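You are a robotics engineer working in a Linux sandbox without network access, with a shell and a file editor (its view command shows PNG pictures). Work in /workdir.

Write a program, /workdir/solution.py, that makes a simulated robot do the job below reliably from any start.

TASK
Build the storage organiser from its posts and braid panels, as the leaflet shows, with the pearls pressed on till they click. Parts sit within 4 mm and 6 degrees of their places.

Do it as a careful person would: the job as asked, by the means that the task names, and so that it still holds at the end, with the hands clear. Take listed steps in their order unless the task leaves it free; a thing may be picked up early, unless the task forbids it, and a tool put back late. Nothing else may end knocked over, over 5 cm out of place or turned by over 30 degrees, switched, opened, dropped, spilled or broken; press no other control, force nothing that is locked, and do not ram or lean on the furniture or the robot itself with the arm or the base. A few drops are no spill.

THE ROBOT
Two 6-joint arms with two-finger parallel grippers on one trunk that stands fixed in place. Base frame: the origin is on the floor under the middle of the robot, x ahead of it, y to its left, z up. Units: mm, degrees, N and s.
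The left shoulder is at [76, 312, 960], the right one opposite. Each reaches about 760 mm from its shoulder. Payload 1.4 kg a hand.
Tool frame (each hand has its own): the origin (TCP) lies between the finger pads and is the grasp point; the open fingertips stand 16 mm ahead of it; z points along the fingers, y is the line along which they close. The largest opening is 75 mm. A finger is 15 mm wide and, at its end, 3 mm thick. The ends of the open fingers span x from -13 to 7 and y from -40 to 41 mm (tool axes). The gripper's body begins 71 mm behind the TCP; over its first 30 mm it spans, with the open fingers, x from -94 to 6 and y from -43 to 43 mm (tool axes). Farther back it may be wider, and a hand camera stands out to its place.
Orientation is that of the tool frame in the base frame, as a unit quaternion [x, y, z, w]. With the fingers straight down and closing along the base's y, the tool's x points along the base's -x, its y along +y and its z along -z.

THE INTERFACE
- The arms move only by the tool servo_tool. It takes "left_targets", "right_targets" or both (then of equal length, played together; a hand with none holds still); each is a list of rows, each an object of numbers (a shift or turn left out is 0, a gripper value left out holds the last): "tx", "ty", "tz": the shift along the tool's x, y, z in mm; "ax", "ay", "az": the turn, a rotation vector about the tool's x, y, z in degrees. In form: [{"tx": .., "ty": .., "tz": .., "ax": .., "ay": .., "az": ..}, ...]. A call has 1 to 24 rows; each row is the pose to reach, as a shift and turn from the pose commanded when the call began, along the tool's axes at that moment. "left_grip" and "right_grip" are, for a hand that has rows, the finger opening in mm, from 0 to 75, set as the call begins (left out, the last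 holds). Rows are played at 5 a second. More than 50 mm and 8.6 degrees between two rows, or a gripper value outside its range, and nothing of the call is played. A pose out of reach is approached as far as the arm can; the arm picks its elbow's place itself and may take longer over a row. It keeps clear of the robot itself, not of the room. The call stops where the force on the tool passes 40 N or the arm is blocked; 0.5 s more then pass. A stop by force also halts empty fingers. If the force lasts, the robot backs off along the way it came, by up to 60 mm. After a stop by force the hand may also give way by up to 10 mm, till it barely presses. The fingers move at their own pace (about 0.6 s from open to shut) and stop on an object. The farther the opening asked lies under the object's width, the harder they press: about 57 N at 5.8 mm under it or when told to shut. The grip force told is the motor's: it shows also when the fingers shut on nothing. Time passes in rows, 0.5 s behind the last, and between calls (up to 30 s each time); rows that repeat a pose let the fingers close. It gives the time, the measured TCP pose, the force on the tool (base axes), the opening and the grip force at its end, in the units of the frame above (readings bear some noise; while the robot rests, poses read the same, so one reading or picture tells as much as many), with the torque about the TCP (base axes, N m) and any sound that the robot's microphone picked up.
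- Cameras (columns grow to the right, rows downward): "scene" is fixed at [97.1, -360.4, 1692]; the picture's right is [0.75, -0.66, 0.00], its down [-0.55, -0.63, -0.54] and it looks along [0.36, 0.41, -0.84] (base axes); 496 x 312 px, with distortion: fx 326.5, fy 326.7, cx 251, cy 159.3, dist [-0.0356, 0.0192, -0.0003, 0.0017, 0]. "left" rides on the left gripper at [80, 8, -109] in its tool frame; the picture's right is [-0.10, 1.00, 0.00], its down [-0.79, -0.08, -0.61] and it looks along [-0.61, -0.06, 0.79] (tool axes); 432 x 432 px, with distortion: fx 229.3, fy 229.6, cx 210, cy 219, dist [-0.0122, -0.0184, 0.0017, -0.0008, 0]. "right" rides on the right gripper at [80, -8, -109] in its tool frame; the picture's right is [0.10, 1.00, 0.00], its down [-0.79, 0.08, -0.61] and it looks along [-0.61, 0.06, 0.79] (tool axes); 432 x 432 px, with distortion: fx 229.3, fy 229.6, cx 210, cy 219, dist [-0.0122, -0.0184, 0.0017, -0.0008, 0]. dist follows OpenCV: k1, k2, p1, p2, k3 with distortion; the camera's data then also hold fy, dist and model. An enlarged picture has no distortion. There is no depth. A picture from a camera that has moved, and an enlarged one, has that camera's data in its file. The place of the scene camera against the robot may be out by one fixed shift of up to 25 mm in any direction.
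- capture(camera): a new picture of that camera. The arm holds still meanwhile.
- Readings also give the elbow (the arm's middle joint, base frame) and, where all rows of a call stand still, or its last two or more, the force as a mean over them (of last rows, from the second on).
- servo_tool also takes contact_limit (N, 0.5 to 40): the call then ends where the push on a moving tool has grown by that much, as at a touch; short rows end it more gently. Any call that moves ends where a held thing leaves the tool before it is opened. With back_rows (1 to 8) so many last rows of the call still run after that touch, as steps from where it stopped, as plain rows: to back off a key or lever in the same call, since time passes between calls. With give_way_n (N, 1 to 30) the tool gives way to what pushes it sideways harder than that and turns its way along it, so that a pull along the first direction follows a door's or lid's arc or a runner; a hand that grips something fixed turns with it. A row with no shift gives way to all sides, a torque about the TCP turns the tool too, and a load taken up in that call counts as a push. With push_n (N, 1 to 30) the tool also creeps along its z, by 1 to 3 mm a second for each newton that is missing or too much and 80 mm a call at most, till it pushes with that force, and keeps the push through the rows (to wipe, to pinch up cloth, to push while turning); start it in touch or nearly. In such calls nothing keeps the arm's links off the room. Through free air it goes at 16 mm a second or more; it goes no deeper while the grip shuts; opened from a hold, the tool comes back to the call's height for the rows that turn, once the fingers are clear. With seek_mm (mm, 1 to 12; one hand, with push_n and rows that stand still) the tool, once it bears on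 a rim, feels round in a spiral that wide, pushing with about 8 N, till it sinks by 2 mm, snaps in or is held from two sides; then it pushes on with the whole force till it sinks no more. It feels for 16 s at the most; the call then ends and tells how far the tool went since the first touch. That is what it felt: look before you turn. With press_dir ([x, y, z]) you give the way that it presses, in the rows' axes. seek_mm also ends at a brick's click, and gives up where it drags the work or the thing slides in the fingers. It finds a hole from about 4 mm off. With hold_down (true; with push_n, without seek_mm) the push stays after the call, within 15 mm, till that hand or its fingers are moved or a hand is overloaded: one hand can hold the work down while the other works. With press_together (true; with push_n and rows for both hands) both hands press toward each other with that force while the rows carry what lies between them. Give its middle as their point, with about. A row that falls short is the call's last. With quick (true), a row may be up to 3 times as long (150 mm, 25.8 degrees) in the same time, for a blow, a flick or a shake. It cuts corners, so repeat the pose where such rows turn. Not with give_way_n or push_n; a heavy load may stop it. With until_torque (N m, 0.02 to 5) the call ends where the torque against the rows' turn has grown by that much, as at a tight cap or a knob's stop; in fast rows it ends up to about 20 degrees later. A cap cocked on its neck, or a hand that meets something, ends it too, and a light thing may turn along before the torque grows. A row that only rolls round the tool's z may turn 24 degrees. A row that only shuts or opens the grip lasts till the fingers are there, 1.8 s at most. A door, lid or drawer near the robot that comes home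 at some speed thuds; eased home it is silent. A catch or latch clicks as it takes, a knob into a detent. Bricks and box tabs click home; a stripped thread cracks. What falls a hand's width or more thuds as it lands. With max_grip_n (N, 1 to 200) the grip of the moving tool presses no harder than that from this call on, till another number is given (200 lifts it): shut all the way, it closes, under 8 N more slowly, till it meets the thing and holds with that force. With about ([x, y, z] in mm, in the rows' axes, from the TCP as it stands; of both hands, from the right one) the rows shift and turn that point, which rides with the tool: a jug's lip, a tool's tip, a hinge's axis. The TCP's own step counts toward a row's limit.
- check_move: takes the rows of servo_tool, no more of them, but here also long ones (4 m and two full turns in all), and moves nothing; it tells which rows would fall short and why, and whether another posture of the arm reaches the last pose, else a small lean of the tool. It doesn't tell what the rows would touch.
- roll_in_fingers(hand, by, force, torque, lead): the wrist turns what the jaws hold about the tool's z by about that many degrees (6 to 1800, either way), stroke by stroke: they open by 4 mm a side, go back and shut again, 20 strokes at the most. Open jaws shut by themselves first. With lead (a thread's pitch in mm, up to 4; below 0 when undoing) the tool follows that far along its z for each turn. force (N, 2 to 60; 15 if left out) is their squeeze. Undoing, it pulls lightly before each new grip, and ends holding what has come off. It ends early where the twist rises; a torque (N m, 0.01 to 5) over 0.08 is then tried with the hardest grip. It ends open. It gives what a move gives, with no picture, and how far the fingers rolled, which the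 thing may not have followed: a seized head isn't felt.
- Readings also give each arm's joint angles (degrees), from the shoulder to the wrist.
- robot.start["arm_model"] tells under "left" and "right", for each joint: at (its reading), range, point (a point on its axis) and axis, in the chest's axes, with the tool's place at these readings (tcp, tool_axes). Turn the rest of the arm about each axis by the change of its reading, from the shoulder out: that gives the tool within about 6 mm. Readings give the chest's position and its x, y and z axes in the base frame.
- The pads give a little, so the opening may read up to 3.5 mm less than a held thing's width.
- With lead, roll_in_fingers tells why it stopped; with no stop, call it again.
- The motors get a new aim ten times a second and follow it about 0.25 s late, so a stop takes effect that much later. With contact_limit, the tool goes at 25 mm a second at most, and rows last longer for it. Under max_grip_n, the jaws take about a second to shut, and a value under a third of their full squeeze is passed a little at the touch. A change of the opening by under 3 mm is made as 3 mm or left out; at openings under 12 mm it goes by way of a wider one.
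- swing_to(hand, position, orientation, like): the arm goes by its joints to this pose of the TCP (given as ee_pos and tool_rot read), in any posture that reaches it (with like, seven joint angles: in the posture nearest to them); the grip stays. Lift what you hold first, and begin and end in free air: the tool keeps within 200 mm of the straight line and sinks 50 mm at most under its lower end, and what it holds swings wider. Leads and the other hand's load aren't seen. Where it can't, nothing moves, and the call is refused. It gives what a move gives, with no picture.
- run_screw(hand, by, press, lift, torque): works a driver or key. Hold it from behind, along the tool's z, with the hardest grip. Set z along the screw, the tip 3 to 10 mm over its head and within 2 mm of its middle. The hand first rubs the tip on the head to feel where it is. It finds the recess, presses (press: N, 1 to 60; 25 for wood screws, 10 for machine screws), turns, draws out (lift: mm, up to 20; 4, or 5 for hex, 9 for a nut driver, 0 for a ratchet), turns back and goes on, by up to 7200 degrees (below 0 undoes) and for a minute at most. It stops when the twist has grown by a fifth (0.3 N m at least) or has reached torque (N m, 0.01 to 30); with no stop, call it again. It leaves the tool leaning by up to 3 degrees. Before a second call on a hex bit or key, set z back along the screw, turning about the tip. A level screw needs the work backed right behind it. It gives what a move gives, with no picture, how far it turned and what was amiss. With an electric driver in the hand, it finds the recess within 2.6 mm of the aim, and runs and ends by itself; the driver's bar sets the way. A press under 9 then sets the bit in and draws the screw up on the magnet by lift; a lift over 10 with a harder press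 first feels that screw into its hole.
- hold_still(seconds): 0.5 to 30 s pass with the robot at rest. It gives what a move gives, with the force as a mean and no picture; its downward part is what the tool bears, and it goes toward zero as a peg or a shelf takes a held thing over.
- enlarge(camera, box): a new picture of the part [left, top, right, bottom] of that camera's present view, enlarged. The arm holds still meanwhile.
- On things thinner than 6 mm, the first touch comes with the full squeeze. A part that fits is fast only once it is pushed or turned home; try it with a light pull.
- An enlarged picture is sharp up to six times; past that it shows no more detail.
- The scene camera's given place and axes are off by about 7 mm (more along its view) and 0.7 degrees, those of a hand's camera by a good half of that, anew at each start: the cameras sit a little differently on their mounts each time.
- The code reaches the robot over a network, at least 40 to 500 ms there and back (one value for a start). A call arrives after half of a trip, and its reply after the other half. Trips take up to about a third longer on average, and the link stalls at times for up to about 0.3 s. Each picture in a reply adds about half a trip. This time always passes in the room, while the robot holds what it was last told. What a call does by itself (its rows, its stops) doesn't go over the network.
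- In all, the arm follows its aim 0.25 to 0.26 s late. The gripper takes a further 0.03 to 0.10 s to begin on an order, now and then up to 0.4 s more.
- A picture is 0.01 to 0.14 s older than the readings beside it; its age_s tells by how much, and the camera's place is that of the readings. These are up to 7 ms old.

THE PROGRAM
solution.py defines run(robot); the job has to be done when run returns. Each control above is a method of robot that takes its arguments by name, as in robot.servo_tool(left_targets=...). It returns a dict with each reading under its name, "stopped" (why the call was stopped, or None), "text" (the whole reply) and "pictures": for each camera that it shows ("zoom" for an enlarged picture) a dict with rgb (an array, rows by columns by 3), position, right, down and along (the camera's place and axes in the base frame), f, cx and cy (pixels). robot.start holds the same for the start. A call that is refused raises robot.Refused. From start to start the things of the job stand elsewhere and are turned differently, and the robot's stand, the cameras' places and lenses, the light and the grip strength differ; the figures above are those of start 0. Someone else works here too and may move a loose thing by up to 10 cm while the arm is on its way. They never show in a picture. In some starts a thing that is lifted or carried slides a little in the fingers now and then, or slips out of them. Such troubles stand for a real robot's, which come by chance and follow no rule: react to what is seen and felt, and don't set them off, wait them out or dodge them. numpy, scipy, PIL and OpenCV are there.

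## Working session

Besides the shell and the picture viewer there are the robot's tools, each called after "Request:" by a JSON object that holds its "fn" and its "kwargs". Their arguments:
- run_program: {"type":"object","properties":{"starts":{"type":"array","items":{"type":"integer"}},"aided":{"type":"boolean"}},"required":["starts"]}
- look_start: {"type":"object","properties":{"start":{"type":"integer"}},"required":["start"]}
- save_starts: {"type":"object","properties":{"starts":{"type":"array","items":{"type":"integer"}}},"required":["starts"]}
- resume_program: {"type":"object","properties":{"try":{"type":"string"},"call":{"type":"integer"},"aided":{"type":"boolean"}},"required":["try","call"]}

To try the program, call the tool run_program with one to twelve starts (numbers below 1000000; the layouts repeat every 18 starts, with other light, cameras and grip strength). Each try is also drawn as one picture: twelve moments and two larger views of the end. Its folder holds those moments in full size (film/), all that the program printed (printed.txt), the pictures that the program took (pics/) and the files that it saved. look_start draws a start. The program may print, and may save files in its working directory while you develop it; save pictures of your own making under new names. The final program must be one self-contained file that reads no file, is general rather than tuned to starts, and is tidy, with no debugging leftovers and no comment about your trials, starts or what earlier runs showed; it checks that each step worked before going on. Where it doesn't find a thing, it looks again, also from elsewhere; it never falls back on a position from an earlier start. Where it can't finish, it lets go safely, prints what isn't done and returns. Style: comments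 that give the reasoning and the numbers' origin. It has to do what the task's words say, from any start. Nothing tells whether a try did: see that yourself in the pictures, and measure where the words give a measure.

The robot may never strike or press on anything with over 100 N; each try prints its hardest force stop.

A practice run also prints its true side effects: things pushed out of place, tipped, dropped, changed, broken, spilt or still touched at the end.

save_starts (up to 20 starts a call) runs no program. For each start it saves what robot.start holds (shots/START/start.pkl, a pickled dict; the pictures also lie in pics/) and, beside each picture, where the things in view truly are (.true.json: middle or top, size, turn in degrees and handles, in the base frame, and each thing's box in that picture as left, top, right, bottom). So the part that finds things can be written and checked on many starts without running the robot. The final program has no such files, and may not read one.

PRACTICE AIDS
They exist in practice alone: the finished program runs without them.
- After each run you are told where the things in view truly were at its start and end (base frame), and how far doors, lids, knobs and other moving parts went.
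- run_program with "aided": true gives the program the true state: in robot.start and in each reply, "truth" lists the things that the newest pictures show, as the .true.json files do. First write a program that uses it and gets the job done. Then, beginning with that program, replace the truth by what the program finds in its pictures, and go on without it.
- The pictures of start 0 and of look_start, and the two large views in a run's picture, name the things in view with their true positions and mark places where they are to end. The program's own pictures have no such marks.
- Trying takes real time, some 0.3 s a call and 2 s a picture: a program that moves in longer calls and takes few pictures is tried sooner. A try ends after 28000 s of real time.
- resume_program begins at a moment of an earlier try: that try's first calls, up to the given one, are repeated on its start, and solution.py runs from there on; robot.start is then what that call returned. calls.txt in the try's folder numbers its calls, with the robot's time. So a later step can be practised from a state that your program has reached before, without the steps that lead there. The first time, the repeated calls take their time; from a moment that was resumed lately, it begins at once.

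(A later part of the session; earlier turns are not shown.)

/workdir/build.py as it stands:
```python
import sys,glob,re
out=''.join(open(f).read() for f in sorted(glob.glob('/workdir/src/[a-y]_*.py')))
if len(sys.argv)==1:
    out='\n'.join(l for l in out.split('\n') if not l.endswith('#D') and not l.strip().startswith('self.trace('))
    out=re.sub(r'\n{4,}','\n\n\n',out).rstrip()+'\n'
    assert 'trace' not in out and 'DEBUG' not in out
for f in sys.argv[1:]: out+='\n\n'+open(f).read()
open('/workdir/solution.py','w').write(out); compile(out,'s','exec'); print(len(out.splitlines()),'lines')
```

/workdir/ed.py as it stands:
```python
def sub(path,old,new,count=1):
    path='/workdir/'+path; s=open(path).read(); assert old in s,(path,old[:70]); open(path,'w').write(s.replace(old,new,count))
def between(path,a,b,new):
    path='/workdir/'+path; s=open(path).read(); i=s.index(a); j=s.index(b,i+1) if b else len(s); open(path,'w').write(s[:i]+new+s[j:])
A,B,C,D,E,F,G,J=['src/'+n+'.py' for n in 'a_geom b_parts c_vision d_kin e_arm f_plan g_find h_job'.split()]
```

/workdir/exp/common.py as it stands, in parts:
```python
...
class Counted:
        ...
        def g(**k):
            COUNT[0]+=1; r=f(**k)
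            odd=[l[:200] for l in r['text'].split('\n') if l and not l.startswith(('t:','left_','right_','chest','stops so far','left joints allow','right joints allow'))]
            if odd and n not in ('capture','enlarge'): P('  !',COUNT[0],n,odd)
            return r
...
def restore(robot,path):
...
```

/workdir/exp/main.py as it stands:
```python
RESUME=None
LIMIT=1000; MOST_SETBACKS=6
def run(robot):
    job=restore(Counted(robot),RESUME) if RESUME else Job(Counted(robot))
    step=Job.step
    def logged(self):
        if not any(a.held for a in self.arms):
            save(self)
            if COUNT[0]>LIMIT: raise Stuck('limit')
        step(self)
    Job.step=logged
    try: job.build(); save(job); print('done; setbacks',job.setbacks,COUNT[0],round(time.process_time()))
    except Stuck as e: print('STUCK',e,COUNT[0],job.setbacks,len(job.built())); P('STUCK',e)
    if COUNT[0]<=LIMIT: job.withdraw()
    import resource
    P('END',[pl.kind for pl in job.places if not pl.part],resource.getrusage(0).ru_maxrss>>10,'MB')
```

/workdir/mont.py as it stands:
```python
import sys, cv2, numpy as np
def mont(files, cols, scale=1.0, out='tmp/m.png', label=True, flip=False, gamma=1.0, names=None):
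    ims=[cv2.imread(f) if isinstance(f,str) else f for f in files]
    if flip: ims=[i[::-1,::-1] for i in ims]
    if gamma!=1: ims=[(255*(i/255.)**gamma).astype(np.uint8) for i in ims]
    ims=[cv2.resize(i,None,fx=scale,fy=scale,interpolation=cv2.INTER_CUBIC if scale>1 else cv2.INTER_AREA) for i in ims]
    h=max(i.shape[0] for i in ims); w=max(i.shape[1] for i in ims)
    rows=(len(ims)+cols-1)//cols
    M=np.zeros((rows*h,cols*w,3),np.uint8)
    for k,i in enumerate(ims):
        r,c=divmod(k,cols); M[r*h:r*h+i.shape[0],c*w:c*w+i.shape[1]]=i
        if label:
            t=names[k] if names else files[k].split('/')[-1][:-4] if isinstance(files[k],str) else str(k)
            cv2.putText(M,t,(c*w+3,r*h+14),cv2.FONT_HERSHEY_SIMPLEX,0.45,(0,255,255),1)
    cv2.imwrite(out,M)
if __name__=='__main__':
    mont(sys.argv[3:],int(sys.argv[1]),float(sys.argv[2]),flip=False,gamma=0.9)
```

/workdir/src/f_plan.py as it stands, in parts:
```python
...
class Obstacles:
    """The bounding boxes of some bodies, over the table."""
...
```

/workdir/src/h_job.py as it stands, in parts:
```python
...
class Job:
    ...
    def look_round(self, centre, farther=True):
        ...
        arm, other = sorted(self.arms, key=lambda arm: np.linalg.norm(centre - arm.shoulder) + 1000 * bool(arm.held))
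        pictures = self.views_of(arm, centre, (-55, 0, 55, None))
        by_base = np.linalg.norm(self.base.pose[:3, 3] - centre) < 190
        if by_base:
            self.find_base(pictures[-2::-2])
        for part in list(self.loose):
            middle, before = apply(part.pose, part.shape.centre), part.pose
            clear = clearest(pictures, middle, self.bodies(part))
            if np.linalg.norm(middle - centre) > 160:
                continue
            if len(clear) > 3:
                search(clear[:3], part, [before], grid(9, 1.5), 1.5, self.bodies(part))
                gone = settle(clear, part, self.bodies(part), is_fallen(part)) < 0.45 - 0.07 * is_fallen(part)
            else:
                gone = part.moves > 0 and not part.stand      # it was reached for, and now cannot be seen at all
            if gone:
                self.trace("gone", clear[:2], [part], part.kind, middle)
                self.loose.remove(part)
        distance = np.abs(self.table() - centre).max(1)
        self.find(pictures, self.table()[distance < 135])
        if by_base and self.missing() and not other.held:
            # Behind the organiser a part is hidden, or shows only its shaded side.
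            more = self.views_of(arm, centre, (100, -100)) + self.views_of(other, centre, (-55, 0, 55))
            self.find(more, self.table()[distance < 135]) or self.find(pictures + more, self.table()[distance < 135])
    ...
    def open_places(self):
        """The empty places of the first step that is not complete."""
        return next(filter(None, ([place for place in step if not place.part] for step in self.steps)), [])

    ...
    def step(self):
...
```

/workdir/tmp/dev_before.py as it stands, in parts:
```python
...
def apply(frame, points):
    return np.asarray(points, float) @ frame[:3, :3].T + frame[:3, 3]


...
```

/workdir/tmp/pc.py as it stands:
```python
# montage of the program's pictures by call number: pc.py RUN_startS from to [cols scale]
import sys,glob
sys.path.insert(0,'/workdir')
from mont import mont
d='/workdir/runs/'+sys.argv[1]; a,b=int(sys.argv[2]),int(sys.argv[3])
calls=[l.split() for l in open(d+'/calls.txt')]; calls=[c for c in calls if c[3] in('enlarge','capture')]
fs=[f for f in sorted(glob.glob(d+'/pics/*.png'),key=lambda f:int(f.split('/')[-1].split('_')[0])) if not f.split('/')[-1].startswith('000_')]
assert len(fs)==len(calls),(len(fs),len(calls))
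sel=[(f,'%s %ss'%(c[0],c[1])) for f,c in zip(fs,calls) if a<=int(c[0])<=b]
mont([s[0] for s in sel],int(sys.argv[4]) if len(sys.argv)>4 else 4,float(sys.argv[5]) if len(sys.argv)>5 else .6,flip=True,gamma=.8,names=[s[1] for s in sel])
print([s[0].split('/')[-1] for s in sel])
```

```bash
cd /workdir && python3 - <<'EOF'
from ed import *
sub(J,'''            if np.linalg.norm(middle - centre) > 160:
                continue
            if len(clear) > 3:
''','''            aside = np.linalg.norm((middle - centre)[:2])
            if aside < 160 and len(clear) > 3:
''')
sub(J,'''                gone = part.moves > 0 and not part.stand      # it was reached for, and now cannot be seen at all
''','''                gone = aside < 45 and not part.stand      # what is looked at and cannot be seen is not believed in
''')
EOF
python3 build.py exp/common.py exp/main.py; cat lib.py | head -20
cat > tmp/a8.py <<'EOF'
# next step's plan with the old and the new clearance
from lib import *
import glob,sys,time,random
cv2.setNumThreads(1)
class Got(Exception): pass
def begin(self,move): raise Got(move)
Job.begin=begin; Job.slide_base=Job.search_table=lambda *a: (_ for _ in ()).throw(Got((np.inf,)))
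new=Obstacles.clearance
def plan_of(a):
    job=restore(a)
    if not job.open_places(): return 'done'
    try: job.step()
    except Got as g:
        m=g.args[0]
        if m[0]==np.inf: return 'none'
        return '%s %s %s %s cost %d'%(m[4].kind,apply(m[4].pose,m[4].shape.centre).round()[:2],m[1].name,m[3].__name__,m[0])
fs=sorted(f[5:] for f in glob.glob('runs/03[45]_*/state*.pkl')); random.seed(1); random.shuffle(fs)
for a in fs[int(sys.argv[1]):240:2]:
    Obstacles.clearance=Obstacles.rest_gap; o=plan_of(a); Obstacles.clearance=new; n=plan_of(a)
    print(a,'same' if o==n else 'OLD '+o+' NEW '+n,flush=True)
EOF
(timeout 500 python3 tmp/a8.py 0 > tmp/o0.txt 2>&1 &); timeout 500 python3 tmp/a8.py 1 > tmp/o1.txt 2>&1; cat tmp/o0.txt tmp/o1.txt | grep -c same;  cat tmp/o0.txt tmp/o1.txt | grep -v same | cut -c1-200
```

```text
2725 lines
import glob as _g, pickle, json
for _f in sorted(_g.glob('/workdir/src/[a-y]_*.py')): exec(compile(open(_f).read(),_f,'exec'))
from mont import mont
np.set_printoptions(precision=2,suppress=True,linewidth=200)
def load(path,side,cal,opening=75):
    d=json.load(open(path[:-4]+'.json')); d['rgb']=cv2.imread(path)[...,::-1].copy(); return mk(d,side,cal,opening)
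def mk(d,side,cal,opening=75):
    p=Picture(d); p.side=side; p.hand=Body(hand_shape(opening),np.eye(4)); return cal.place(p)
def draw(pic,bodies,scale=1.5,gamma=0.75,others=(),pts=None):
    im=cv2.resize((255*(pic.rgb[...,::-1]/255.)**gamma).astype(np.uint8),None,fx=scale,fy=scale,interpolation=cv2.INTER_CUBIC)
    cols=[(0,255,0),(0,0,255),(255,0,255),(255,255,0),(255,0,0)]
    sets=[pic.project(apply(b.pose,pic.visible_edges(b,list(bodies)+list(others))[:,:3])) for b in bodies]+([pic.project(np.array(pts))] if pts is not None else [])
    for i,uv in enumerate(sets):
        for u,v in uv:
            if abs(u)<5000 and abs(v)<5000: cv2.circle(im,(int(round((u+.5)*scale-.5)),int(round((v+.5)*scale-.5))),1,cols[i%5],-1)
    return im[::-1,::-1].copy()
def restore(path):
    class Up(pickle.Unpickler):
        def persistent_load(s,k): return None if k=='robot' else globals()[k]
    return Up(open('/workdir/runs/'+path,'rb')).load()
66
034_start42/state294.pkl OLD pearl [413. 263.] left set_down cost 78 NEW pearl [413. 263.] left set_down cost 87
034_start38/state235.pkl OLD pearl [358. 307.] left set_down cost 48 NEW light post [353. 166.] left insert_post cost 10
034_start42/state90.pkl OLD pearl [350. 185.] left set_down cost 24 NEW pearl [350. 185.] left set_down cost 29
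035_start50/state588.pkl OLD dark post [ 611. -392.] right insert_post cost 86 NEW none
```

```bash
cd /workdir && pkill -f a8.py; sed -i 's/LIMIT=1000; MOST_SETBACKS=6/LIMIT=1300; MOST_SETBACKS=9/' exp/main.py && python3 build.py exp/common.py exp/main.py && rm -rf tmp/src_run040 && cp -r src tmp/src_run040
```

```text
2725 lines
```

Request:
{"fn": "run_program", "kwargs": {"starts": [72,73,74,75,76,77,78,79,80,81,82,83]}}

```text
start 72: the program ran to its end; ended at 1327 s after 669 calls; force stops 0; side effects: none; picture: runs/040_start72/film.png
truly, at the start (base frame, mm): organiser base middle [500.0, 0.0, 757.0], turned -90.0 degrees; corner post middle [550.0, 411.0, 792.0], turned 36.0 degrees; corner post middle [649.0, 318.0, 783.0], turned -103.0 degrees; dark post middle [426.0, 285.0, 788.0], turned -13.0 degrees; dark post middle [504.0, 392.0, 788.0], turned -25.0 degrees; corner post middle [331.0, 265.0, 792.0], turned 146.0 degrees; corner post middle [611.0, 387.0, 792.0], turned 40.0 degrees; braid panel middle [580.0, -210.0, 780.0], turned -90.0 degrees; braid panel middle [515.0, -335.0, 780.0], turned -90.0 degrees; braid panel middle [450.0, -210.0, 780.0], turned -90.0 degrees; braid panel middle [385.0, -335.0, 780.0], turned -90.0 degrees; braid panel middle [450.0, -335.0, 780.0], turned -90.0 degrees; braid panel middle [515.0, -210.0, 780.0], turned -90.0 degrees; handle divider middle [580.0, -335.0, 803.0], turned -90.0 degrees; pearl finial middle [441.0, 429.0, 761.0], turned 15.0 degrees; pearl finial middle [501.0, 347.0, 761.0], turned 123.0 degrees
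truly, at the end (base frame, mm): organiser base middle [370.0, 14.0, 757.0], turned -92.0 degrees; corner post middle [317.0, -84.0, 796.0], turned -92.0 degrees; corner post middle [417.0, -87.0, 796.0], turned 178.0 degrees; dark post middle [420.0, 13.0, 792.0], turned -92.0 degrees; dark post middle [320.0, 16.0, 792.0], turned -93.0 degrees; corner post middle [323.0, 116.0, 796.0], turned -3.0 degrees; corner post middle [423.0, 113.0, 796.0], turned 0.0 degrees; braid panel middle [318.0, -33.0, 796.0], turned -93.0 degrees; braid panel middle [322.0, 65.0, 796.0], turned -91.0 degrees; braid panel middle [418.0, -37.0, 796.0], turned -91.0 degrees; braid panel middle [422.0, 62.0, 796.0], turned -92.0 degrees; braid panel middle [373.0, 114.0, 796.0], turned 177.0 degrees; braid panel middle [366.0, -86.0, 796.0], turned 178.0 degrees; handle divider middle [370.0, 14.0, 819.0], turned -1.0 degrees; pearl finial middle [423.0, 113.0, 846.0], turned -63.0 degrees; pearl finial middle [323.0, 116.0, 846.0], turned -113.0 degrees
done; setbacks 0 669 284

start 73: the program ran to its end; ended at 1277 s after 658 calls; force stops 0; side effects: none; picture: runs/040_start73/film.png
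truly, at the start (base frame, mm): organiser base middle [500.0, 100.0, 757.0], turned -90.0 degrees; corner post middle [635.0, 345.0, 783.0], turned 62.0 degrees; corner post middle [329.0, 387.0, 792.0], turned -51.0 degrees; dark post middle [660.0, 395.0, 779.0], turned 23.0 degrees; dark post middle [369.0, 255.0, 788.0], turned -157.0 degrees; corner post middle [395.0, 417.0, 792.0], turned -24.0 degrees; corner post middle [355.0, 477.0, 792.0], turned 177.0 degrees; braid panel middle [580.0, -110.0, 780.0], turned -90.0 degrees; braid panel middle [515.0, -235.0, 780.0], turned -90.0 degrees; braid panel middle [450.0, -110.0, 780.0], turned -90.0 degrees; braid panel middle [385.0, -235.0, 780.0], turned -90.0 degrees; braid panel middle [450.0, -235.0, 780.0], turned -90.0 degrees; braid panel middle [515.0, -110.0, 780.0], turned -90.0 degrees; handle divider middle [580.0, -235.0, 803.0], turned -90.0 degrees; pearl finial middle [317.0, 319.0, 761.0], turned 75.0 degrees; pearl finial middle [657.0, 439.0, 752.0], turned 155.0 degrees
truly, at the end (base frame, mm): organiser base middle [368.0, 77.0, 757.0], turned -89.0 degrees; corner post middle [420.0, -22.0, 796.0], turned 1.0 degrees; corner post middle [317.0, 177.0, 796.0], turned -179.0 degrees; dark post middle [318.0, 77.0, 792.0], turned 0.0 degrees; dark post middle [418.0, 78.0, 792.0], turned -179.0 degrees; corner post middle [417.0, 178.0, 796.0], turned -89.0 degrees; corner post middle [319.0, -23.0, 796.0], turned 91.0 degrees; braid panel middle [319.0, 28.0, 796.0], turned -89.0 degrees; braid panel middle [317.0, 127.0, 796.0], turned -88.0 degrees; braid panel middle [418.0, 27.0, 796.0], turned -89.0 degrees; braid panel middle [418.0, 128.0, 796.0], turned -89.0 degrees;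 braid panel middle [370.0, -23.0, 796.0], turned -180.0 degrees; braid panel middle [368.0, 178.0, 796.0], turned 0.0 degrees; handle divider middle [367.0, 77.0, 819.0], turned 1.0 degrees; pearl finial middle [417.0, 178.0, 846.0], turned -92.0 degrees; pearl finial middle [317.0, 177.0, 846.0], turned -90.0 degrees
done; setbacks 0 658 295

start 74: the program ran to its end; ended at 1324 s after 702 calls; force stops 0; side effects: none; picture: runs/040_start74/film.png
truly, at the start (base frame, mm): organiser base middle [550.0, 0.0, 757.0], turned -90.0 degrees; corner post middle [495.0, 336.0, 792.0], turned -43.0 degrees; corner post middle [598.0, 406.0, 792.0], turned -11.0 degrees; dark post middle [489.0, 159.0, 788.0], turned -137.0 degrees; dark post middle [392.0, 205.0, 788.0], turned -178.0 degrees; corner post middle [474.0, 235.0, 792.0], turned -45.0 degrees; corner post middle [353.0, 165.0, 792.0], turned -109.0 degrees; braid panel middle [630.0, -210.0, 780.0], turned -90.0 degrees; braid panel middle [565.0, -335.0, 780.0], turned -90.0 degrees; braid panel middle [500.0, -210.0, 780.0], turned -90.0 degrees; braid panel middle [435.0, -335.0, 780.0], turned -90.0 degrees; braid panel middle [500.0, -335.0, 780.0], turned -90.0 degrees; braid panel middle [565.0, -210.0, 780.0], turned -90.0 degrees; handle divider middle [630.0, -335.0, 803.0], turned -90.0 degrees; pearl finial middle [358.0, 303.0, 761.0], turned -14.0 degrees; pearl finial middle [400.0, 289.0, 761.0], turned 8.0 degrees
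truly, at the end (base frame, mm): organiser base middle [414.0, 3.0, 757.0], turned -88.0 degrees; corner post middle [367.0, -99.0, 796.0], turned -88.0 degrees; corner post middle [461.0, 104.0, 796.0], turned -87.0 degrees; dark post middle [364.0, 1.0, 792.0], turned 92.0 degrees; dark post middle [464.0, 4.0, 792.0], turned -178.0 degrees; corner post middle [360.0, 101.0, 796.0], turned -88.0 degrees; corner post middle [467.0, -96.0, 796.0], turned 92.0 degrees; braid panel middle [365.0, -49.0, 796.0], turned -88.0 degrees; braid panel middle [362.0, 50.0, 796.0], turned -88.0 degrees; braid panel middle [465.0, -45.0, 796.0], turned -88.0 degrees; braid panel middle [463.0, 53.0, 796.0], turned 92.0 degrees; braid panel middle [410.0, 102.0, 796.0], turned -178.0 degrees; braid panel middle [417.0, -98.0, 796.0], turned -178.0 degrees; handle divider middle [413.0, 2.0, 819.0], turned 2.0 degrees; pearl finial middle [461.0, 104.0, 846.0], turned -2.0 degrees; pearl finial middle [367.0, -99.0, 846.0], turned -57.0 degrees
done; setbacks 0 702 293

start 75: the program ran to its end; ended at 1691 s after 731 calls; force stops 0; side effects: none; picture: runs/040_start75/film.png
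truly, at the start (base frame, mm): organiser base middle [550.0, 100.0, 757.0], turned -90.0 degrees; corner post middle [699.0, 406.0, 783.0], turned -164.0 degrees; corner post middle [542.0, 481.0, 792.0], turned 158.0 degrees; dark post middle [378.0, 310.0, 788.0], turned -105.0 degrees; dark post middle [454.0, 321.0, 788.0], turned -81.0 degrees; corner post middle [405.0, 503.0, 792.0], turned -71.0 degrees; corner post middle [505.0, 359.0, 792.0], turned 12.0 degrees; braid panel middle [630.0, -110.0, 780.0], turned -90.0 degrees; braid panel middle [565.0, -235.0, 780.0], turned -90.0 degrees; braid panel middle [500.0, -110.0, 780.0], turned -90.0 degrees; braid panel middle [435.0, -235.0, 780.0], turned -90.0 degrees; braid panel middle [500.0, -235.0, 780.0], turned -90.0 degrees; braid panel middle [565.0, -110.0, 780.0], turned -90.0 degrees; handle divider middle [630.0, -235.0, 803.0], turned -90.0 degrees; pearl finial middle [412.0, 455.0, 761.0], turned 151.0 degrees; pearl finial middle [465.0, 484.0, 761.0], turned -101.0 degrees
truly, at the end (base frame, mm): organiser base middle [419.0, 78.0, 757.0], turned -91.0 degrees; corner post middle [468.0, -23.0, 796.0], turned 179.0 degrees; corner post middle [470.0, 178.0, 796.0], turned 89.0 degrees; dark post middle [469.0, 77.0, 792.0], turned 180.0 degrees; dark post middle [369.0, 79.0, 792.0], turned -90.0 degrees; corner post middle [371.0, 179.0, 796.0], turned -91.0 degrees; corner post middle [368.0, -21.0, 796.0], turned -1.0 degrees; braid panel middle [369.0, 29.0, 796.0], turned -91.0 degrees; braid panel middle [370.0, 128.0, 796.0], turned -90.0 degrees; braid panel middle [469.0, 127.0, 796.0], turned -91.0 degrees; braid panel middle [469.0, 27.0, 796.0], turned -90.0 degrees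; braid panel middle [418.0, -22.0, 796.0], turned 179.0 degrees; braid panel middle [421.0, 179.0, 796.0], turned 0.0 degrees; handle divider middle [419.0, 78.0, 819.0], turned -1.0 degrees; pearl finial middle [368.0, -21.0, 846.0], turned 27.0 degrees; pearl finial middle [470.0, 178.0, 846.0], turned 116.0 degrees
done; setbacks 3 731 330

start 76: the program ran to its end; ended at 2794 s after 1230 calls; force stops 0; side effects: none; picture: runs/040_start76/film.png
truly, at the start (base frame, mm): organiser base middle [500.0, 100.0, 757.0], turned -90.0 degrees; corner post middle [386.0, 199.0, 792.0], turned 54.0 degrees; corner post middle [371.0, 458.0, 792.0], turned 79.0 degrees; dark post middle [367.0, 503.0, 788.0], turned -141.0 degrees; dark post middle [698.0, 459.0, 751.0], turned 113.0 degrees; corner post middle [672.0, 388.0, 751.0], turned -140.0 degrees; corner post middle [482.0, 487.0, 792.0], turned 49.0 degrees; braid panel middle [580.0, -110.0, 780.0], turned -90.0 degrees; braid panel middle [515.0, -235.0, 780.0], turned -90.0 degrees; braid panel middle [450.0, -110.0, 780.0], turned -90.0 degrees; braid panel middle [385.0, -235.0, 780.0], turned -90.0 degrees; braid panel middle [450.0, -235.0, 780.0], turned -90.0 degrees; braid panel middle [515.0, -110.0, 780.0], turned -90.0 degrees; handle divider middle [580.0, -235.0, 803.0], turned -90.0 degrees; pearl finial middle [302.0, 329.0, 761.0], turned -178.0 degrees; pearl finial middle [399.0, 267.0, 761.0], turned -122.0 degrees
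truly, at the end (base frame, mm): organiser base middle [372.0, 71.0, 757.0], turned -88.0 degrees; corner post middle [419.0, 173.0, 796.0], turned -88.0 degrees; corner post middle [326.0, -30.0, 796.0], turned -88.0 degrees; dark post middle [323.0, 70.0, 792.0], turned 1.0 degrees; dark post middle [423.0, 73.0, 792.0], turned 2.0 degrees; corner post middle [321.0, 168.0, 800.0], turned 2.0 degrees; corner post middle [426.0, -27.0, 796.0], turned 2.0 degrees; braid panel middle [325.0, 19.0, 796.0], turned -88.0 degrees; braid panel middle [323.0, 119.0, 796.0], turned -89.0 degrees; braid panel middle [424.0, 22.0, 796.0], turned -89.0 degrees; braid panel middle [421.0, 122.0, 796.0], turned -89.0 degrees; braid panel middle [370.0, 170.0, 796.0], turned -177.0 degrees; braid panel middle [376.0, -29.0, 796.0], turned -178.0 degrees; handle divider middle [374.0, 71.0, 819.0], turned 2.0 degrees; pearl finial middle [326.0, -30.0, 846.0], turned 31.0 degrees; pearl finial middle [419.0, 173.0, 846.0], turned -123.0 degrees
STUCK the pearl does not click on 1218 10 16

start 77: the program ran to its end; ended at 1273 s after 677 calls; force stops 0; side effects: none; picture: runs/040_start77/film.png
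truly, at the start (base frame, mm): organiser base middle [501.0, 96.0, 757.0], turned -91.0 degrees; corner post middle [504.0, 480.0, 792.0], turned -71.0 degrees; corner post middle [452.0, 491.0, 792.0], turned 157.0 degrees; dark post middle [374.0, 196.0, 788.0], turned -47.0 degrees; dark post middle [397.0, 322.0, 788.0], turned -132.0 degrees; corner post middle [355.0, 461.0, 792.0], turned -41.0 degrees; corner post middle [330.0, 199.0, 792.0], turned -152.0 degrees; braid panel middle [579.0, -115.0, 780.0], turned -91.0 degrees; braid panel middle [512.0, -239.0, 780.0], turned -91.0 degrees; braid panel middle [449.0, -114.0, 780.0], turned -91.0 degrees; braid panel middle [382.0, -238.0, 780.0], turned -91.0 degrees; braid panel middle [447.0, -239.0, 780.0], turned -91.0 degrees; braid panel middle [514.0, -114.0, 780.0], turned -91.0 degrees; handle divider middle [577.0, -240.0, 803.0], turned -91.0 degrees; pearl finial middle [566.0, 490.0, 761.0], turned -86.0 degrees; pearl finial middle [657.0, 480.0, 752.0], turned 146.0 degrees
truly, at the end (base frame, mm): organiser base middle [364.0, 71.0, 757.0], turned -89.0 degrees; corner post middle [415.0, -28.0, 796.0], turned -89.0 degrees; corner post middle [412.0, 172.0, 796.0], turned 93.0 degrees; dark post middle [313.0, 70.0, 792.0], turned -89.0 degrees; dark post middle [413.0, 71.0, 792.0], turned -179.0 degrees; corner post middle [312.0, 170.0, 796.0], turned 180.0 degrees; corner post middle [315.0, -30.0, 796.0], turned -179.0 degrees; braid panel middle [314.0, 19.0, 796.0], turned -89.0 degrees; braid panel middle [313.0, 119.0, 796.0], turned -89.0 degrees; braid panel middle [414.0, 22.0, 796.0], turned -89.0 degrees; braid panel middle [413.0, 121.0, 796.0], turned -89.0 degrees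; braid panel middle [362.0, 171.0, 796.0], turned -179.0 degrees; braid panel middle [365.0, -30.0, 796.0], turned -179.0 degrees; handle divider middle [363.0, 70.0, 819.0], turned 1.0 degrees; pearl finial middle [315.0, -30.0, 846.0], turned -173.0 degrees; pearl finial middle [415.0, -28.0, 846.0], turned -160.0 degrees
done; setbacks 1 677 293

start 78: the program ran to its end; ended at 1599 s after 773 calls; force stops 0; side effects: none; picture: runs/040_start78/film.png
truly, at the start (base frame, mm): organiser base middle [550.0, 50.0, 757.0], turned -90.0 degrees; corner post middle [468.0, 302.0, 792.0], turned 130.0 degrees; corner post middle [379.0, 415.0, 792.0], turned -33.0 degrees; dark post middle [490.0, 206.0, 788.0], turned 12.0 degrees; dark post middle [590.0, 443.0, 788.0], turned -85.0 degrees; corner post middle [679.0, 304.0, 783.0], turned 10.0 degrees; corner post middle [360.0, 262.0, 792.0], turned 86.0 degrees; braid panel middle [630.0, -160.0, 780.0], turned -90.0 degrees; braid panel middle [565.0, -285.0, 780.0], turned -90.0 degrees; braid panel middle [500.0, -160.0, 780.0], turned -90.0 degrees; braid panel middle [435.0, -285.0, 780.0], turned -90.0 degrees; braid panel middle [500.0, -285.0, 780.0], turned -90.0 degrees; braid panel middle [565.0, -160.0, 780.0], turned -90.0 degrees; handle divider middle [630.0, -285.0, 803.0], turned -90.0 degrees; pearl finial middle [349.0, 182.0, 761.0], turned -17.0 degrees; pearl finial middle [426.0, 317.0, 761.0], turned 95.0 degrees
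truly, at the end (base frame, mm): organiser base middle [415.0, 43.0, 757.0], turned -90.0 degrees; corner post middle [466.0, 143.0, 796.0], turned 0.0 degrees; corner post middle [365.0, -57.0, 796.0], turned -91.0 degrees; dark post middle [465.0, 42.0, 792.0], turned 0.0 degrees; dark post middle [365.0, 42.0, 792.0], turned -90.0 degrees; corner post middle [465.0, -57.0, 796.0], turned 0.0 degrees; corner post middle [366.0, 143.0, 796.0], turned 89.0 degrees; braid panel middle [365.0, -7.0, 796.0], turned -90.0 degrees; braid panel middle [366.0, 93.0, 796.0], turned -90.0 degrees; braid panel middle [465.0, -7.0, 796.0], turned -90.0 degrees; braid panel middle [465.0, 92.0, 796.0], turned 90.0 degrees; braid panel middle [414.0, -57.0, 796.0], turned -180.0 degrees; braid panel middle [416.0, 143.0, 796.0], turned -180.0 degrees; handle divider middle [415.0, 42.0, 819.0], turned 0.0 degrees; pearl finial middle [365.0, -57.0, 846.0], turned -118.0 degrees; pearl finial middle [465.0, -57.0, 846.0], turned -1.0 degrees
done; setbacks 3 773 322

start 79: the program ran to its end; ended at 2404 s after 1225 calls; force stops 0; side effects: none; picture: runs/040_start79/film.png
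truly, at the start (base frame, mm): organiser base middle [400.0, -50.0, 757.0], turned -90.0 degrees; corner post middle [340.0, 109.0, 792.0], turned 13.0 degrees; corner post middle [573.0, 341.0, 751.0], turned 111.0 degrees; dark post middle [318.0, 178.0, 788.0], turned 119.0 degrees; dark post middle [411.0, 338.0, 788.0], turned -4.0 degrees; corner post middle [565.0, 239.0, 783.0], turned 129.0 degrees; corner post middle [246.0, 226.0, 792.0], turned -122.0 degrees; braid panel middle [480.0, -260.0, 780.0], turned -90.0 degrees; braid panel middle [415.0, -385.0, 780.0], turned -90.0 degrees; braid panel middle [350.0, -260.0, 780.0], turned -90.0 degrees; braid panel middle [285.0, -385.0, 780.0], turned -90.0 degrees; braid panel middle [350.0, -385.0, 780.0], turned -90.0 degrees; braid panel middle [415.0, -260.0, 780.0], turned -90.0 degrees; handle divider middle [480.0, -385.0, 803.0], turned -90.0 degrees; pearl finial middle [514.0, 191.0, 761.0], turned -7.0 degrees; pearl finial middle [277.0, 306.0, 761.0], turned -117.0 degrees
truly, at the end (base frame, mm): organiser base middle [386.0, -27.0, 757.0], turned -94.0 degrees; corner post middle [343.0, 76.0, 796.0], turned -4.0 degrees; corner post middle [429.0, -131.0, 796.0], turned 86.0 degrees; dark post middle [436.0, -31.0, 792.0], turned 86.0 degrees; dark post middle [257.0, -40.0, 760.0], turned -69.0 degrees; corner post middle [443.0, 69.0, 796.0], turned 86.0 degrees; corner post middle [329.0, -124.0, 796.0], turned -4.0 degrees; braid panel middle [323.0, -72.0, 796.0], turned -80.0 degrees; braid panel middle [272.0, 58.0, 752.0], turned -120.0 degrees; braid panel middle [434.0, -80.0, 796.0], turned -94.0 degrees; braid panel middle [440.0, 20.0, 796.0], turned 86.0 degrees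; braid panel middle [393.0, 73.0, 796.0], turned -3.0 degrees; braid panel middle [379.0, -127.0, 796.0], turned 176.0 degrees; handle divider middle [370.0, 11.0, 768.0], turned 31.0 degrees; pearl finial middle [443.0, 69.0, 846.0], turned 61.0 degrees; pearl finial middle [329.0, -124.0, 846.0], turned -25.0 degrees
done; setbacks 8 1225 571

start 80: the program ran to its end; ended at 1216 s after 633 calls; force stops 0; side effects: none; picture: runs/040_start80/film.png
truly, at the start (base frame, mm): organiser base middle [500.0, 50.0, 757.0], turned -90.0 degrees; corner post middle [451.0, 444.0, 792.0], turned -8.0 degrees; corner post middle [400.0, 387.0, 792.0], turned 95.0 degrees; dark post middle [531.0, 416.0, 788.0], turned -155.0 degrees; dark post middle [409.0, 244.0, 788.0], turned 170.0 degrees; corner post middle [597.0, 453.0, 792.0], turned 90.0 degrees; corner post middle [326.0, 151.0, 792.0], turned -96.0 degrees; braid panel middle [580.0, -160.0, 780.0], turned -90.0 degrees; braid panel middle [515.0, -285.0, 780.0], turned -90.0 degrees; braid panel middle [450.0, -160.0, 780.0], turned -90.0 degrees; braid panel middle [385.0, -285.0, 780.0], turned -90.0 degrees; braid panel middle [450.0, -285.0, 780.0], turned -90.0 degrees; braid panel middle [515.0, -160.0, 780.0], turned -90.0 degrees; handle divider middle [580.0, -285.0, 803.0], turned -90.0 degrees; pearl finial middle [396.0, 105.0, 761.0], turned -52.0 degrees; pearl finial middle [342.0, 336.0, 761.0], turned 119.0 degrees
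truly, at the end (base frame, mm): organiser base middle [368.0, 21.0, 757.0], turned -90.0 degrees; corner post middle [318.0, -79.0, 796.0], turned -180.0 degrees; corner post middle [317.0, 121.0, 796.0], turned 1.0 degrees; dark post middle [317.0, 21.0, 792.0], turned 180.0 degrees; dark post middle [417.0, 21.0, 792.0], turned 90.0 degrees; corner post middle [418.0, -78.0, 796.0], turned 92.0 degrees; corner post middle [417.0, 122.0, 796.0], turned -89.0 degrees; braid panel middle [318.0, -28.0, 796.0], turned -90.0 degrees; braid panel middle [317.0, 70.0, 796.0], turned 90.0 degrees; braid panel middle [417.0, -28.0, 796.0], turned -90.0 degrees; braid panel middle [417.0, 71.0, 796.0], turned -90.0 degrees; braid panel middle [367.0, 121.0, 796.0], turned -180.0 degrees; braid panel middle [368.0, -79.0, 796.0], turned -180.0 degrees; handle divider middle [367.0, 21.0, 819.0], turned 1.0 degrees; pearl finial middle [317.0, 121.0, 846.0], turned 59.0 degrees; pearl finial middle [318.0, -79.0, 846.0], turned -27.0 degrees
done; setbacks 0 633 250

start 81: the program ran to its end; ended at 1198 s after 639 calls; force stops 0; side effects: none; picture: runs/040_start81/film.png
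truly, at the start (base frame, mm): organiser base middle [449.0, -53.0, 757.0], turned -91.0 degrees; corner post middle [407.0, 229.0, 792.0], turned -48.0 degrees; corner post middle [369.0, 288.0, 792.0], turned -105.0 degrees; dark post middle [429.0, 339.0, 788.0], turned -56.0 degrees; dark post middle [603.0, 248.0, 779.0], turned -151.0 degrees; corner post middle [274.0, 203.0, 792.0], turned 161.0 degrees; corner post middle [406.0, 148.0, 792.0], turned 6.0 degrees; braid panel middle [525.0, -265.0, 780.0], turned -91.0 degrees; braid panel middle [458.0, -389.0, 780.0], turned -91.0 degrees; braid panel middle [395.0, -263.0, 780.0], turned -91.0 degrees; braid panel middle [328.0, -386.0, 780.0], turned -91.0 degrees; braid panel middle [393.0, -387.0, 780.0], turned -91.0 degrees; braid panel middle [460.0, -264.0, 780.0], turned -91.0 degrees; handle divider middle [523.0, -390.0, 803.0], turned -91.0 degrees; pearl finial middle [294.0, 72.0, 761.0], turned 9.0 degrees; pearl finial middle [280.0, 313.0, 761.0], turned -134.0 degrees
truly, at the end (base frame, mm): organiser base middle [363.0, -23.0, 757.0], turned -93.0 degrees; corner post middle [307.0, -120.0, 796.0], turned 176.0 degrees; corner post middle [319.0, 80.0, 796.0], turned 86.0 degrees; dark post middle [412.0, -26.0, 792.0], turned -93.0 degrees; dark post middle [312.0, -20.0, 792.0], turned 177.0 degrees; corner post middle [406.0, -126.0, 796.0], turned 177.0 degrees; corner post middle [418.0, 74.0, 796.0], turned -3.0 degrees; braid panel middle [309.0, -69.0, 796.0], turned -93.0 degrees; braid panel middle [315.0, 29.0, 796.0], turned -94.0 degrees; braid panel middle [409.0, -76.0, 796.0], turned -93.0 degrees; braid panel middle [415.0, 24.0, 796.0], turned 86.0 degrees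; braid panel middle [368.0, 76.0, 796.0], turned 176.0 degrees; braid panel middle [356.0, -123.0, 796.0], turned 176.0 degrees; handle divider middle [362.0, -22.0, 819.0], turned -3.0 degrees; pearl finial middle [319.0, 80.0, 846.0], turned -123.0 degrees; pearl finial middle [418.0, 74.0, 846.0], turned 1.0 degrees
done; setbacks 0 639 268

start 82: the program ran to its end; ended at 1438 s after 711 calls; force stops 1, the hardest at 44 N; side effects: none; picture: runs/040_start82/film.png
truly, at the start (base frame, mm): organiser base middle [450.0, -50.0, 757.0], turned -90.0 degrees; corner post middle [360.0, 225.0, 792.0], turned 103.0 degrees; corner post middle [584.0, 263.0, 783.0], turned 73.0 degrees; dark post middle [508.0, 334.0, 788.0], turned 102.0 degrees; dark post middle [323.0, 326.0, 788.0], turned 103.0 degrees; corner post middle [417.0, 359.0, 792.0], turned -85.0 degrees; corner post middle [262.0, 218.0, 792.0], turned 28.0 degrees; braid panel middle [530.0, -260.0, 780.0], turned -90.0 degrees; braid panel middle [465.0, -385.0, 780.0], turned -90.0 degrees; braid panel middle [400.0, -260.0, 780.0], turned -90.0 degrees; braid panel middle [335.0, -385.0, 780.0], turned -90.0 degrees; braid panel middle [400.0, -385.0, 780.0], turned -90.0 degrees; braid panel middle [465.0, -260.0, 780.0], turned -90.0 degrees; handle divider middle [530.0, -385.0, 803.0], turned -90.0 degrees; pearl finial middle [309.0, -1.0, 761.0], turned -131.0 degrees; pearl finial middle [262.0, 159.0, 761.0], turned -165.0 degrees
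truly, at the end (base frame, mm): organiser base middle [368.0, -18.0, 757.0], turned -93.0 degrees; corner post middle [324.0, 85.0, 796.0], turned -4.0 degrees; corner post middle [424.0, 78.0, 796.0], turned -3.0 degrees; dark post middle [318.0, -16.0, 792.0], turned 87.0 degrees; dark post middle [418.0, -21.0, 792.0], turned -93.0 degrees; corner post middle [312.0, -115.0, 796.0], turned 177.0 degrees; corner post middle [412.0, -121.0, 796.0], turned -3.0 degrees; braid panel middle [315.0, -65.0, 796.0], turned -94.0 degrees; braid panel middle [321.0, 34.0, 796.0], turned -93.0 degrees; braid panel middle [415.0, -72.0, 796.0], turned -93.0 degrees; braid panel middle [420.0, 28.0, 796.0], turned 87.0 degrees; braid panel middle [373.0, 81.0, 796.0], turned -4.0 degrees; braid panel middle [363.0, -118.0, 796.0], turned 176.0 degrees; handle divider middle [368.0, -18.0, 819.0], turned -3.0 degrees; pearl finial middle [412.0, -121.0, 846.0], turned -61.0 degrees; pearl finial middle [324.0, 85.0, 846.0], turned -3.0 degrees
done; setbacks 1 711 278

start 83: the program ran to its end; ended at 1410 s after 727 calls; force stops 0; side effects: none; picture: runs/040_start83/film.png
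truly, at the start (base frame, mm): organiser base middle [500.0, 100.0, 757.0], turned -90.0 degrees; corner post middle [339.0, 322.0, 792.0], turned -47.0 degrees; corner post middle [340.0, 270.0, 792.0], turned -177.0 degrees; dark post middle [382.0, 228.0, 788.0], turned -63.0 degrees; dark post middle [655.0, 399.0, 779.0], turned 112.0 degrees; corner post middle [328.0, 388.0, 792.0], turned 82.0 degrees; corner post middle [580.0, 457.0, 792.0], turned 19.0 degrees; braid panel middle [580.0, -110.0, 780.0], turned -90.0 degrees; braid panel middle [515.0, -235.0, 780.0], turned -90.0 degrees; braid panel middle [450.0, -110.0, 780.0], turned -90.0 degrees; braid panel middle [385.0, -235.0, 780.0], turned -90.0 degrees; braid panel middle [450.0, -235.0, 780.0], turned -90.0 degrees; braid panel middle [515.0, -110.0, 780.0], turned -90.0 degrees; handle divider middle [580.0, -235.0, 803.0], turned -90.0 degrees; pearl finial middle [339.0, 227.0, 761.0], turned 144.0 degrees; pearl finial middle [406.0, 285.0, 761.0], turned 47.0 degrees
truly, at the end (base frame, mm): organiser base middle [364.0, 77.0, 757.0], turned -90.0 degrees; corner post middle [314.0, 178.0, 796.0], turned 180.0 degrees; corner post middle [313.0, -22.0, 796.0], turned 0.0 degrees; dark post middle [313.0, 78.0, 792.0], turned -91.0 degrees; dark post middle [414.0, 77.0, 792.0], turned 90.0 degrees; corner post middle [414.0, 177.0, 796.0], turned 0.0 degrees; corner post middle [413.0, -23.0, 796.0], turned 0.0 degrees; braid panel middle [313.0, 27.0, 796.0], turned -90.0 degrees; braid panel middle [314.0, 128.0, 796.0], turned -90.0 degrees; braid panel middle [413.0, 28.0, 796.0], turned -91.0 degrees; braid panel middle [414.0, 128.0, 796.0], turned -90.0 degrees; braid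 panel middle [362.0, -22.0, 796.0], turned -180.0 degrees; braid panel middle [364.0, 178.0, 796.0], turned 0.0 degrees; handle divider middle [363.0, 77.0, 819.0], turned 0.0 degrees; pearl finial middle [414.0, 177.0, 846.0], turned -167.0 degrees; pearl finial middle [314.0, 178.0, 846.0], turned 25.0 degrees
done; setbacks 2 727 297
```

```bash
cd /workdir; for s in 76 79; do echo "== $s"; grep -E "TROUBLE|LOST|STUCK|gone|rethink|found \[\(|force|PLAN|seated" runs/040_start$s/log.txt | cut -c1-150 | sed -n '2,200p'; done | grep -v "seated \[ *-\?0\.. *-\?0\.. *-\?0\.. " | head -130
```

```text
== 76
   90 PLAN pearl [304. 328. 759.] 88 left set_down cost 27 tilt 25 skew 0 [398. 370.] 23
   105 PLAN dark post [369. 503. 788.] 0 left insert_post cost 2 tilt 14 skew 0 [-50.   0.] 22
   132 PLAN light post [388. 198. 791.] 0 left insert_post cost 2 tilt 19 skew 0 [ 50. 100.] 22
   157 seated [ 1.  -0.2 -0.7 -0.2 -0.1 -0. ]
   177 PLAN light post [667. 394. 753.] 90 left insert_post cost 36 tilt 45 skew 12 [-50. 100.] 22
   205 seated [1.2 1.8 0.4 0.1 0.1 0.8]
   207 PLAN light post [484. 487. 792.] 0 left insert_post cost 0 tilt 19 skew 0 [  50. -100.] 22
   233 seated [1.  0.3 0.1 0.5 0.4 0.1]
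   235 PLAN light post [373. 458. 791.] 0 left insert_post cost 0 tilt 20 skew 0 [ -50. -100.] 22
   260 seated [-2.   1.1  0.7  0.1  0.6 -0.8]
   262 PLAN dark post [702. 459. 750.] 89 left set_down cost 45 tilt 45 skew 0 [331. 506.] 22
   278 PLAN dark post [351. 488. 760.] 89 left insert_post cost 11 tilt 14 skew 0 [50.  0.] 22
   297 TROUBLE the base or the held part is not as expected
   314 rethink 0 insert_post
   325 TROUBLE the base or the held part is not as expected
   341 rethink 20.9 set_down
   348 PLAN dark post [354. 489. 761.] 89 left insert_post cost 16 tilt 19 skew 0 [50.  0.] 22
   378 PLAN pearl [402. 267. 759.] 88 left set_down cost 21 tilt 45 skew 0 [353. 490.] 23
   395 PLAN pearl [441. 515. 760.] 88 left set_down cost 80 tilt 19 skew 0 [451. 493.] 23
   410 PLAN pearl [442. 505. 761.] 88 left set_down cost 21 tilt 45 skew 0 [443. 505.] 23
   426 PLAN pearl [608. 179. 761.] 88 left set_down cost 98 tilt 25 skew 0 [399. 265.] 30
   442 PLAN pearl [395. 280. 761.] 88 left set_down cost 27 tilt 25 skew 0 [399. 280.] 23
   457 PLAN red panel [ 389. -237.  780.] 1 right insert_panel cost 12 tilt 32 skew 0 [50. 50.] 6
   484 PLAN red panel [ 453. -110.  781.] 2 right insert_panel cost 0 tilt 18 skew 0 [ 50. -50.] 6
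   511 PLAN red panel [ 520. -236.  780.] 2 right insert_panel cost 2 tilt 25 skew 0 [-50.  50.] 6
   545 PLAN red panel [ 585. -110.  779.] 2 right insert_panel cost 31 tilt 25 skew 16 [-50. -50.] 6
   574 PLAN green panel [ 454. -236.  781.] 2 right insert_panel cost 12 tilt 45 skew 0 [  0. 100.] 6
   609 PLAN green panel [ 519. -111.  780.] 2 right insert_panel cost 5 tilt 18 skew 0 [   0. -100.] 6
   641 PLAN divider [ 585. -236.  801.] 0 right insert_panel cost 18 tilt 18 skew 0 [0. 0.] 70.0
   674 PLAN pearl [445. 505. 764.] 0 left press_pearl cost 30 tilt 14 skew 0 [  50. -100.] 23
   702 PLAN pearl [353. 489. 764.] 0 left press_pearl cost 29 tilt 10 skew 0 [ 50. 100.] 23
   728 PLAN pearl [399. 370. 764.] 0 left press_pearl cost 29 tilt 10 skew 0 [ -50. -100.] 23
   754 PLAN pearl [399. 282. 764.] 0 left press_pearl cost 29 tilt 10 skew 0 [-50. 100.] 23
   764 TROUBLE the left arm did not get there: stopped in row 12 (left hand): the held thing left the tool; the commanded pose is now the measured one
   765 LOST pearl [363.4 238.7 847.6]
   779 found [('pearl', [372.0, 235.0, 765.0], 0)] []
   779 PLAN pearl [372. 235. 765.] 0 left press_pearl cost 30 tilt 10 skew 0 [-50. 100.] 23
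   834 TROUBLE the pearl does not click on
   850 rethink 28.81 press_pearl
   894 TROUBLE the pearl does not click on
   909 rethink 32.7 press_pearl
   954 TROUBLE the pearl does not click on
   969 rethink 43.17 press_pearl
   1018 TROUBLE the pearl does not click on
   1034 rethink 45.22 press_pearl
   1081 TROUBLE the pearl does not click on
   1096 rethink 52.63 press_pearl
   1145 TROUBLE the pearl does not click on
   1161 rethink 73.29 press_pearl
   1218 TROUBLE the pearl does not click on
STUCK the pearl does not click on
== 79
   103 found [('red panel', [291.0, -385.0, 781.0], 1)] []
   103 PLAN light post [580. 342. 751.] 90 left set_down cost 45 tilt 19 skew 0 [340. 266.] 22
   115 PLAN light post [342. 296. 760.] 90 left insert_post cost 18 tilt 19 skew 0 [  50. -100.] 22
   144 PLAN light post [575. 239. 781.] 0 left insert_post cost 0 tilt 19 skew 0 [ 50. 100.] 22
   168 seated [-1.8  0.5  0.   0.2  0.5 -0. ]
   170 PLAN dark post [419. 340. 787.] 0 left insert_post cost 2 tilt 19 skew 0 [-50.   0.] 22
   193 seated [-1.3  0.5  0.   0.4  0.2  0.3]
   195 PLAN light post [346. 111. 792.] 0 left insert_post cost 2 tilt 19 skew 0 [-50. 100.] 22
   217 PLAN dark post [325. 179. 786.] 0 left insert_post cost 2 tilt 25 skew 0 [50.  0.] 22
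   242 PLAN light post [253. 228. 792.] 0 left insert_post cost 43 tilt 29 skew 12 [ -50. -100.] 22
   267 TROUBLE the left arm did not get there: out of reach
   285 rethink 4.38 insert_post
   301 seated [ 2.5  0.1  0.6 -0.3 -0.8  0.4]
   303 PLAN pearl [522. 192. 759.] 87 left set_down cost 62 tilt 25 skew 0 [435. 356.] 23
   320 PLAN pearl [284. 309. 759.] 88 left set_down cost 94 tilt 0 skew 0 [346. 341.] 23
   334 PLAN pearl [342. 355. 761.] 88 left set_down cost 27 tilt 35 skew 0 [345. 356.] 23
   350 PLAN pearl [365. 225. 759.] 87 left set_down cost 92 tilt 19 skew 0 [315. 146.] 23
   366 PLAN red panel [ 291. -385.  781.] 1 right insert_panel cost 5 tilt 18 skew 0 [50. 50.] 6
   396 PLAN red panel [ 356. -258.  781.] 1 right insert_panel cost 0 tilt 18 skew 0 [ 50. -50.] 6
   422 PLAN red panel [ 421. -385.  780.] 2 right insert_panel cost 5 tilt 17 skew 0 [-50.  50.] 6
   449 PLAN red panel [ 486. -259.  781.] 2 right insert_panel cost 0 tilt 18 skew 0 [-50. -50.] 6
   474 PLAN green panel [ 356. -385.  781.] 1 right insert_panel cost 5 tilt 18 skew 0 [  0. 100.] 6
   507 PLAN green panel [ 421. -259.  781.] 1 right insert_panel cost 1 tilt 17 skew 0 [   0. -100.] 6
   539 PLAN divider [ 486. -384.  802.] 0 right insert_panel cost 0 tilt 18 skew 0 [0. 0.] 6
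   575 PLAN pearl [435. 356. 764.] 0 left press_pearl cost 31 tilt 10 skew 0 [ 50. 100.] 23
   609 PLAN pearl [312. 146. 764.] 0 left press_pearl cost 35 tilt 10 skew 0 [-50. 100.] 23
   646 PLAN pearl [344. 360. 764.] 0 left press_pearl cost 42 tilt 25 skew 0 [ -50. -100.] 23
   683 TROUBLE the base or the held part is not as expected
   700 rethink 42.96 press_pearl
   780 TROUBLE the pearl does not click on
   797 rethink 56.69 press_pearl
   814 PLAN pearl [432. 107. 760.] 90 left set_down cost 111 tilt 30 skew 0 [380. 370.] 30
   829 PLAN pearl [372. 354. 761.] 90 left set_down cost 20 tilt 45 skew 0 [435. 356.] 23
   845 PLAN pearl [435. 355. 764.] 0 left press_pearl cost 68 tilt 35 skew 0 [  50. -100.] 23
   906 TROUBLE the way is out of the left arm's reach
   922 rethink 76.1 set_down
   929 PLAN pearl [255.  27. 764.] 0 right press_pearl cost 32 tilt 10 skew 0 [  50. -100.] 23
   1003 TROUBLE the right arm did not get there: out of reach
   1020 rethink 53.3 press_pearl
   1085 TROUBLE the pearl does not click on
   1101 rethink 35.73 press_pearl
   1113 TROUBLE there is no place to watch from
   1130 rethink 36.87 press_pearl
   1178 TROUBLE the pearl does not click on
   1194 rethink 52.49 press_pearl
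```

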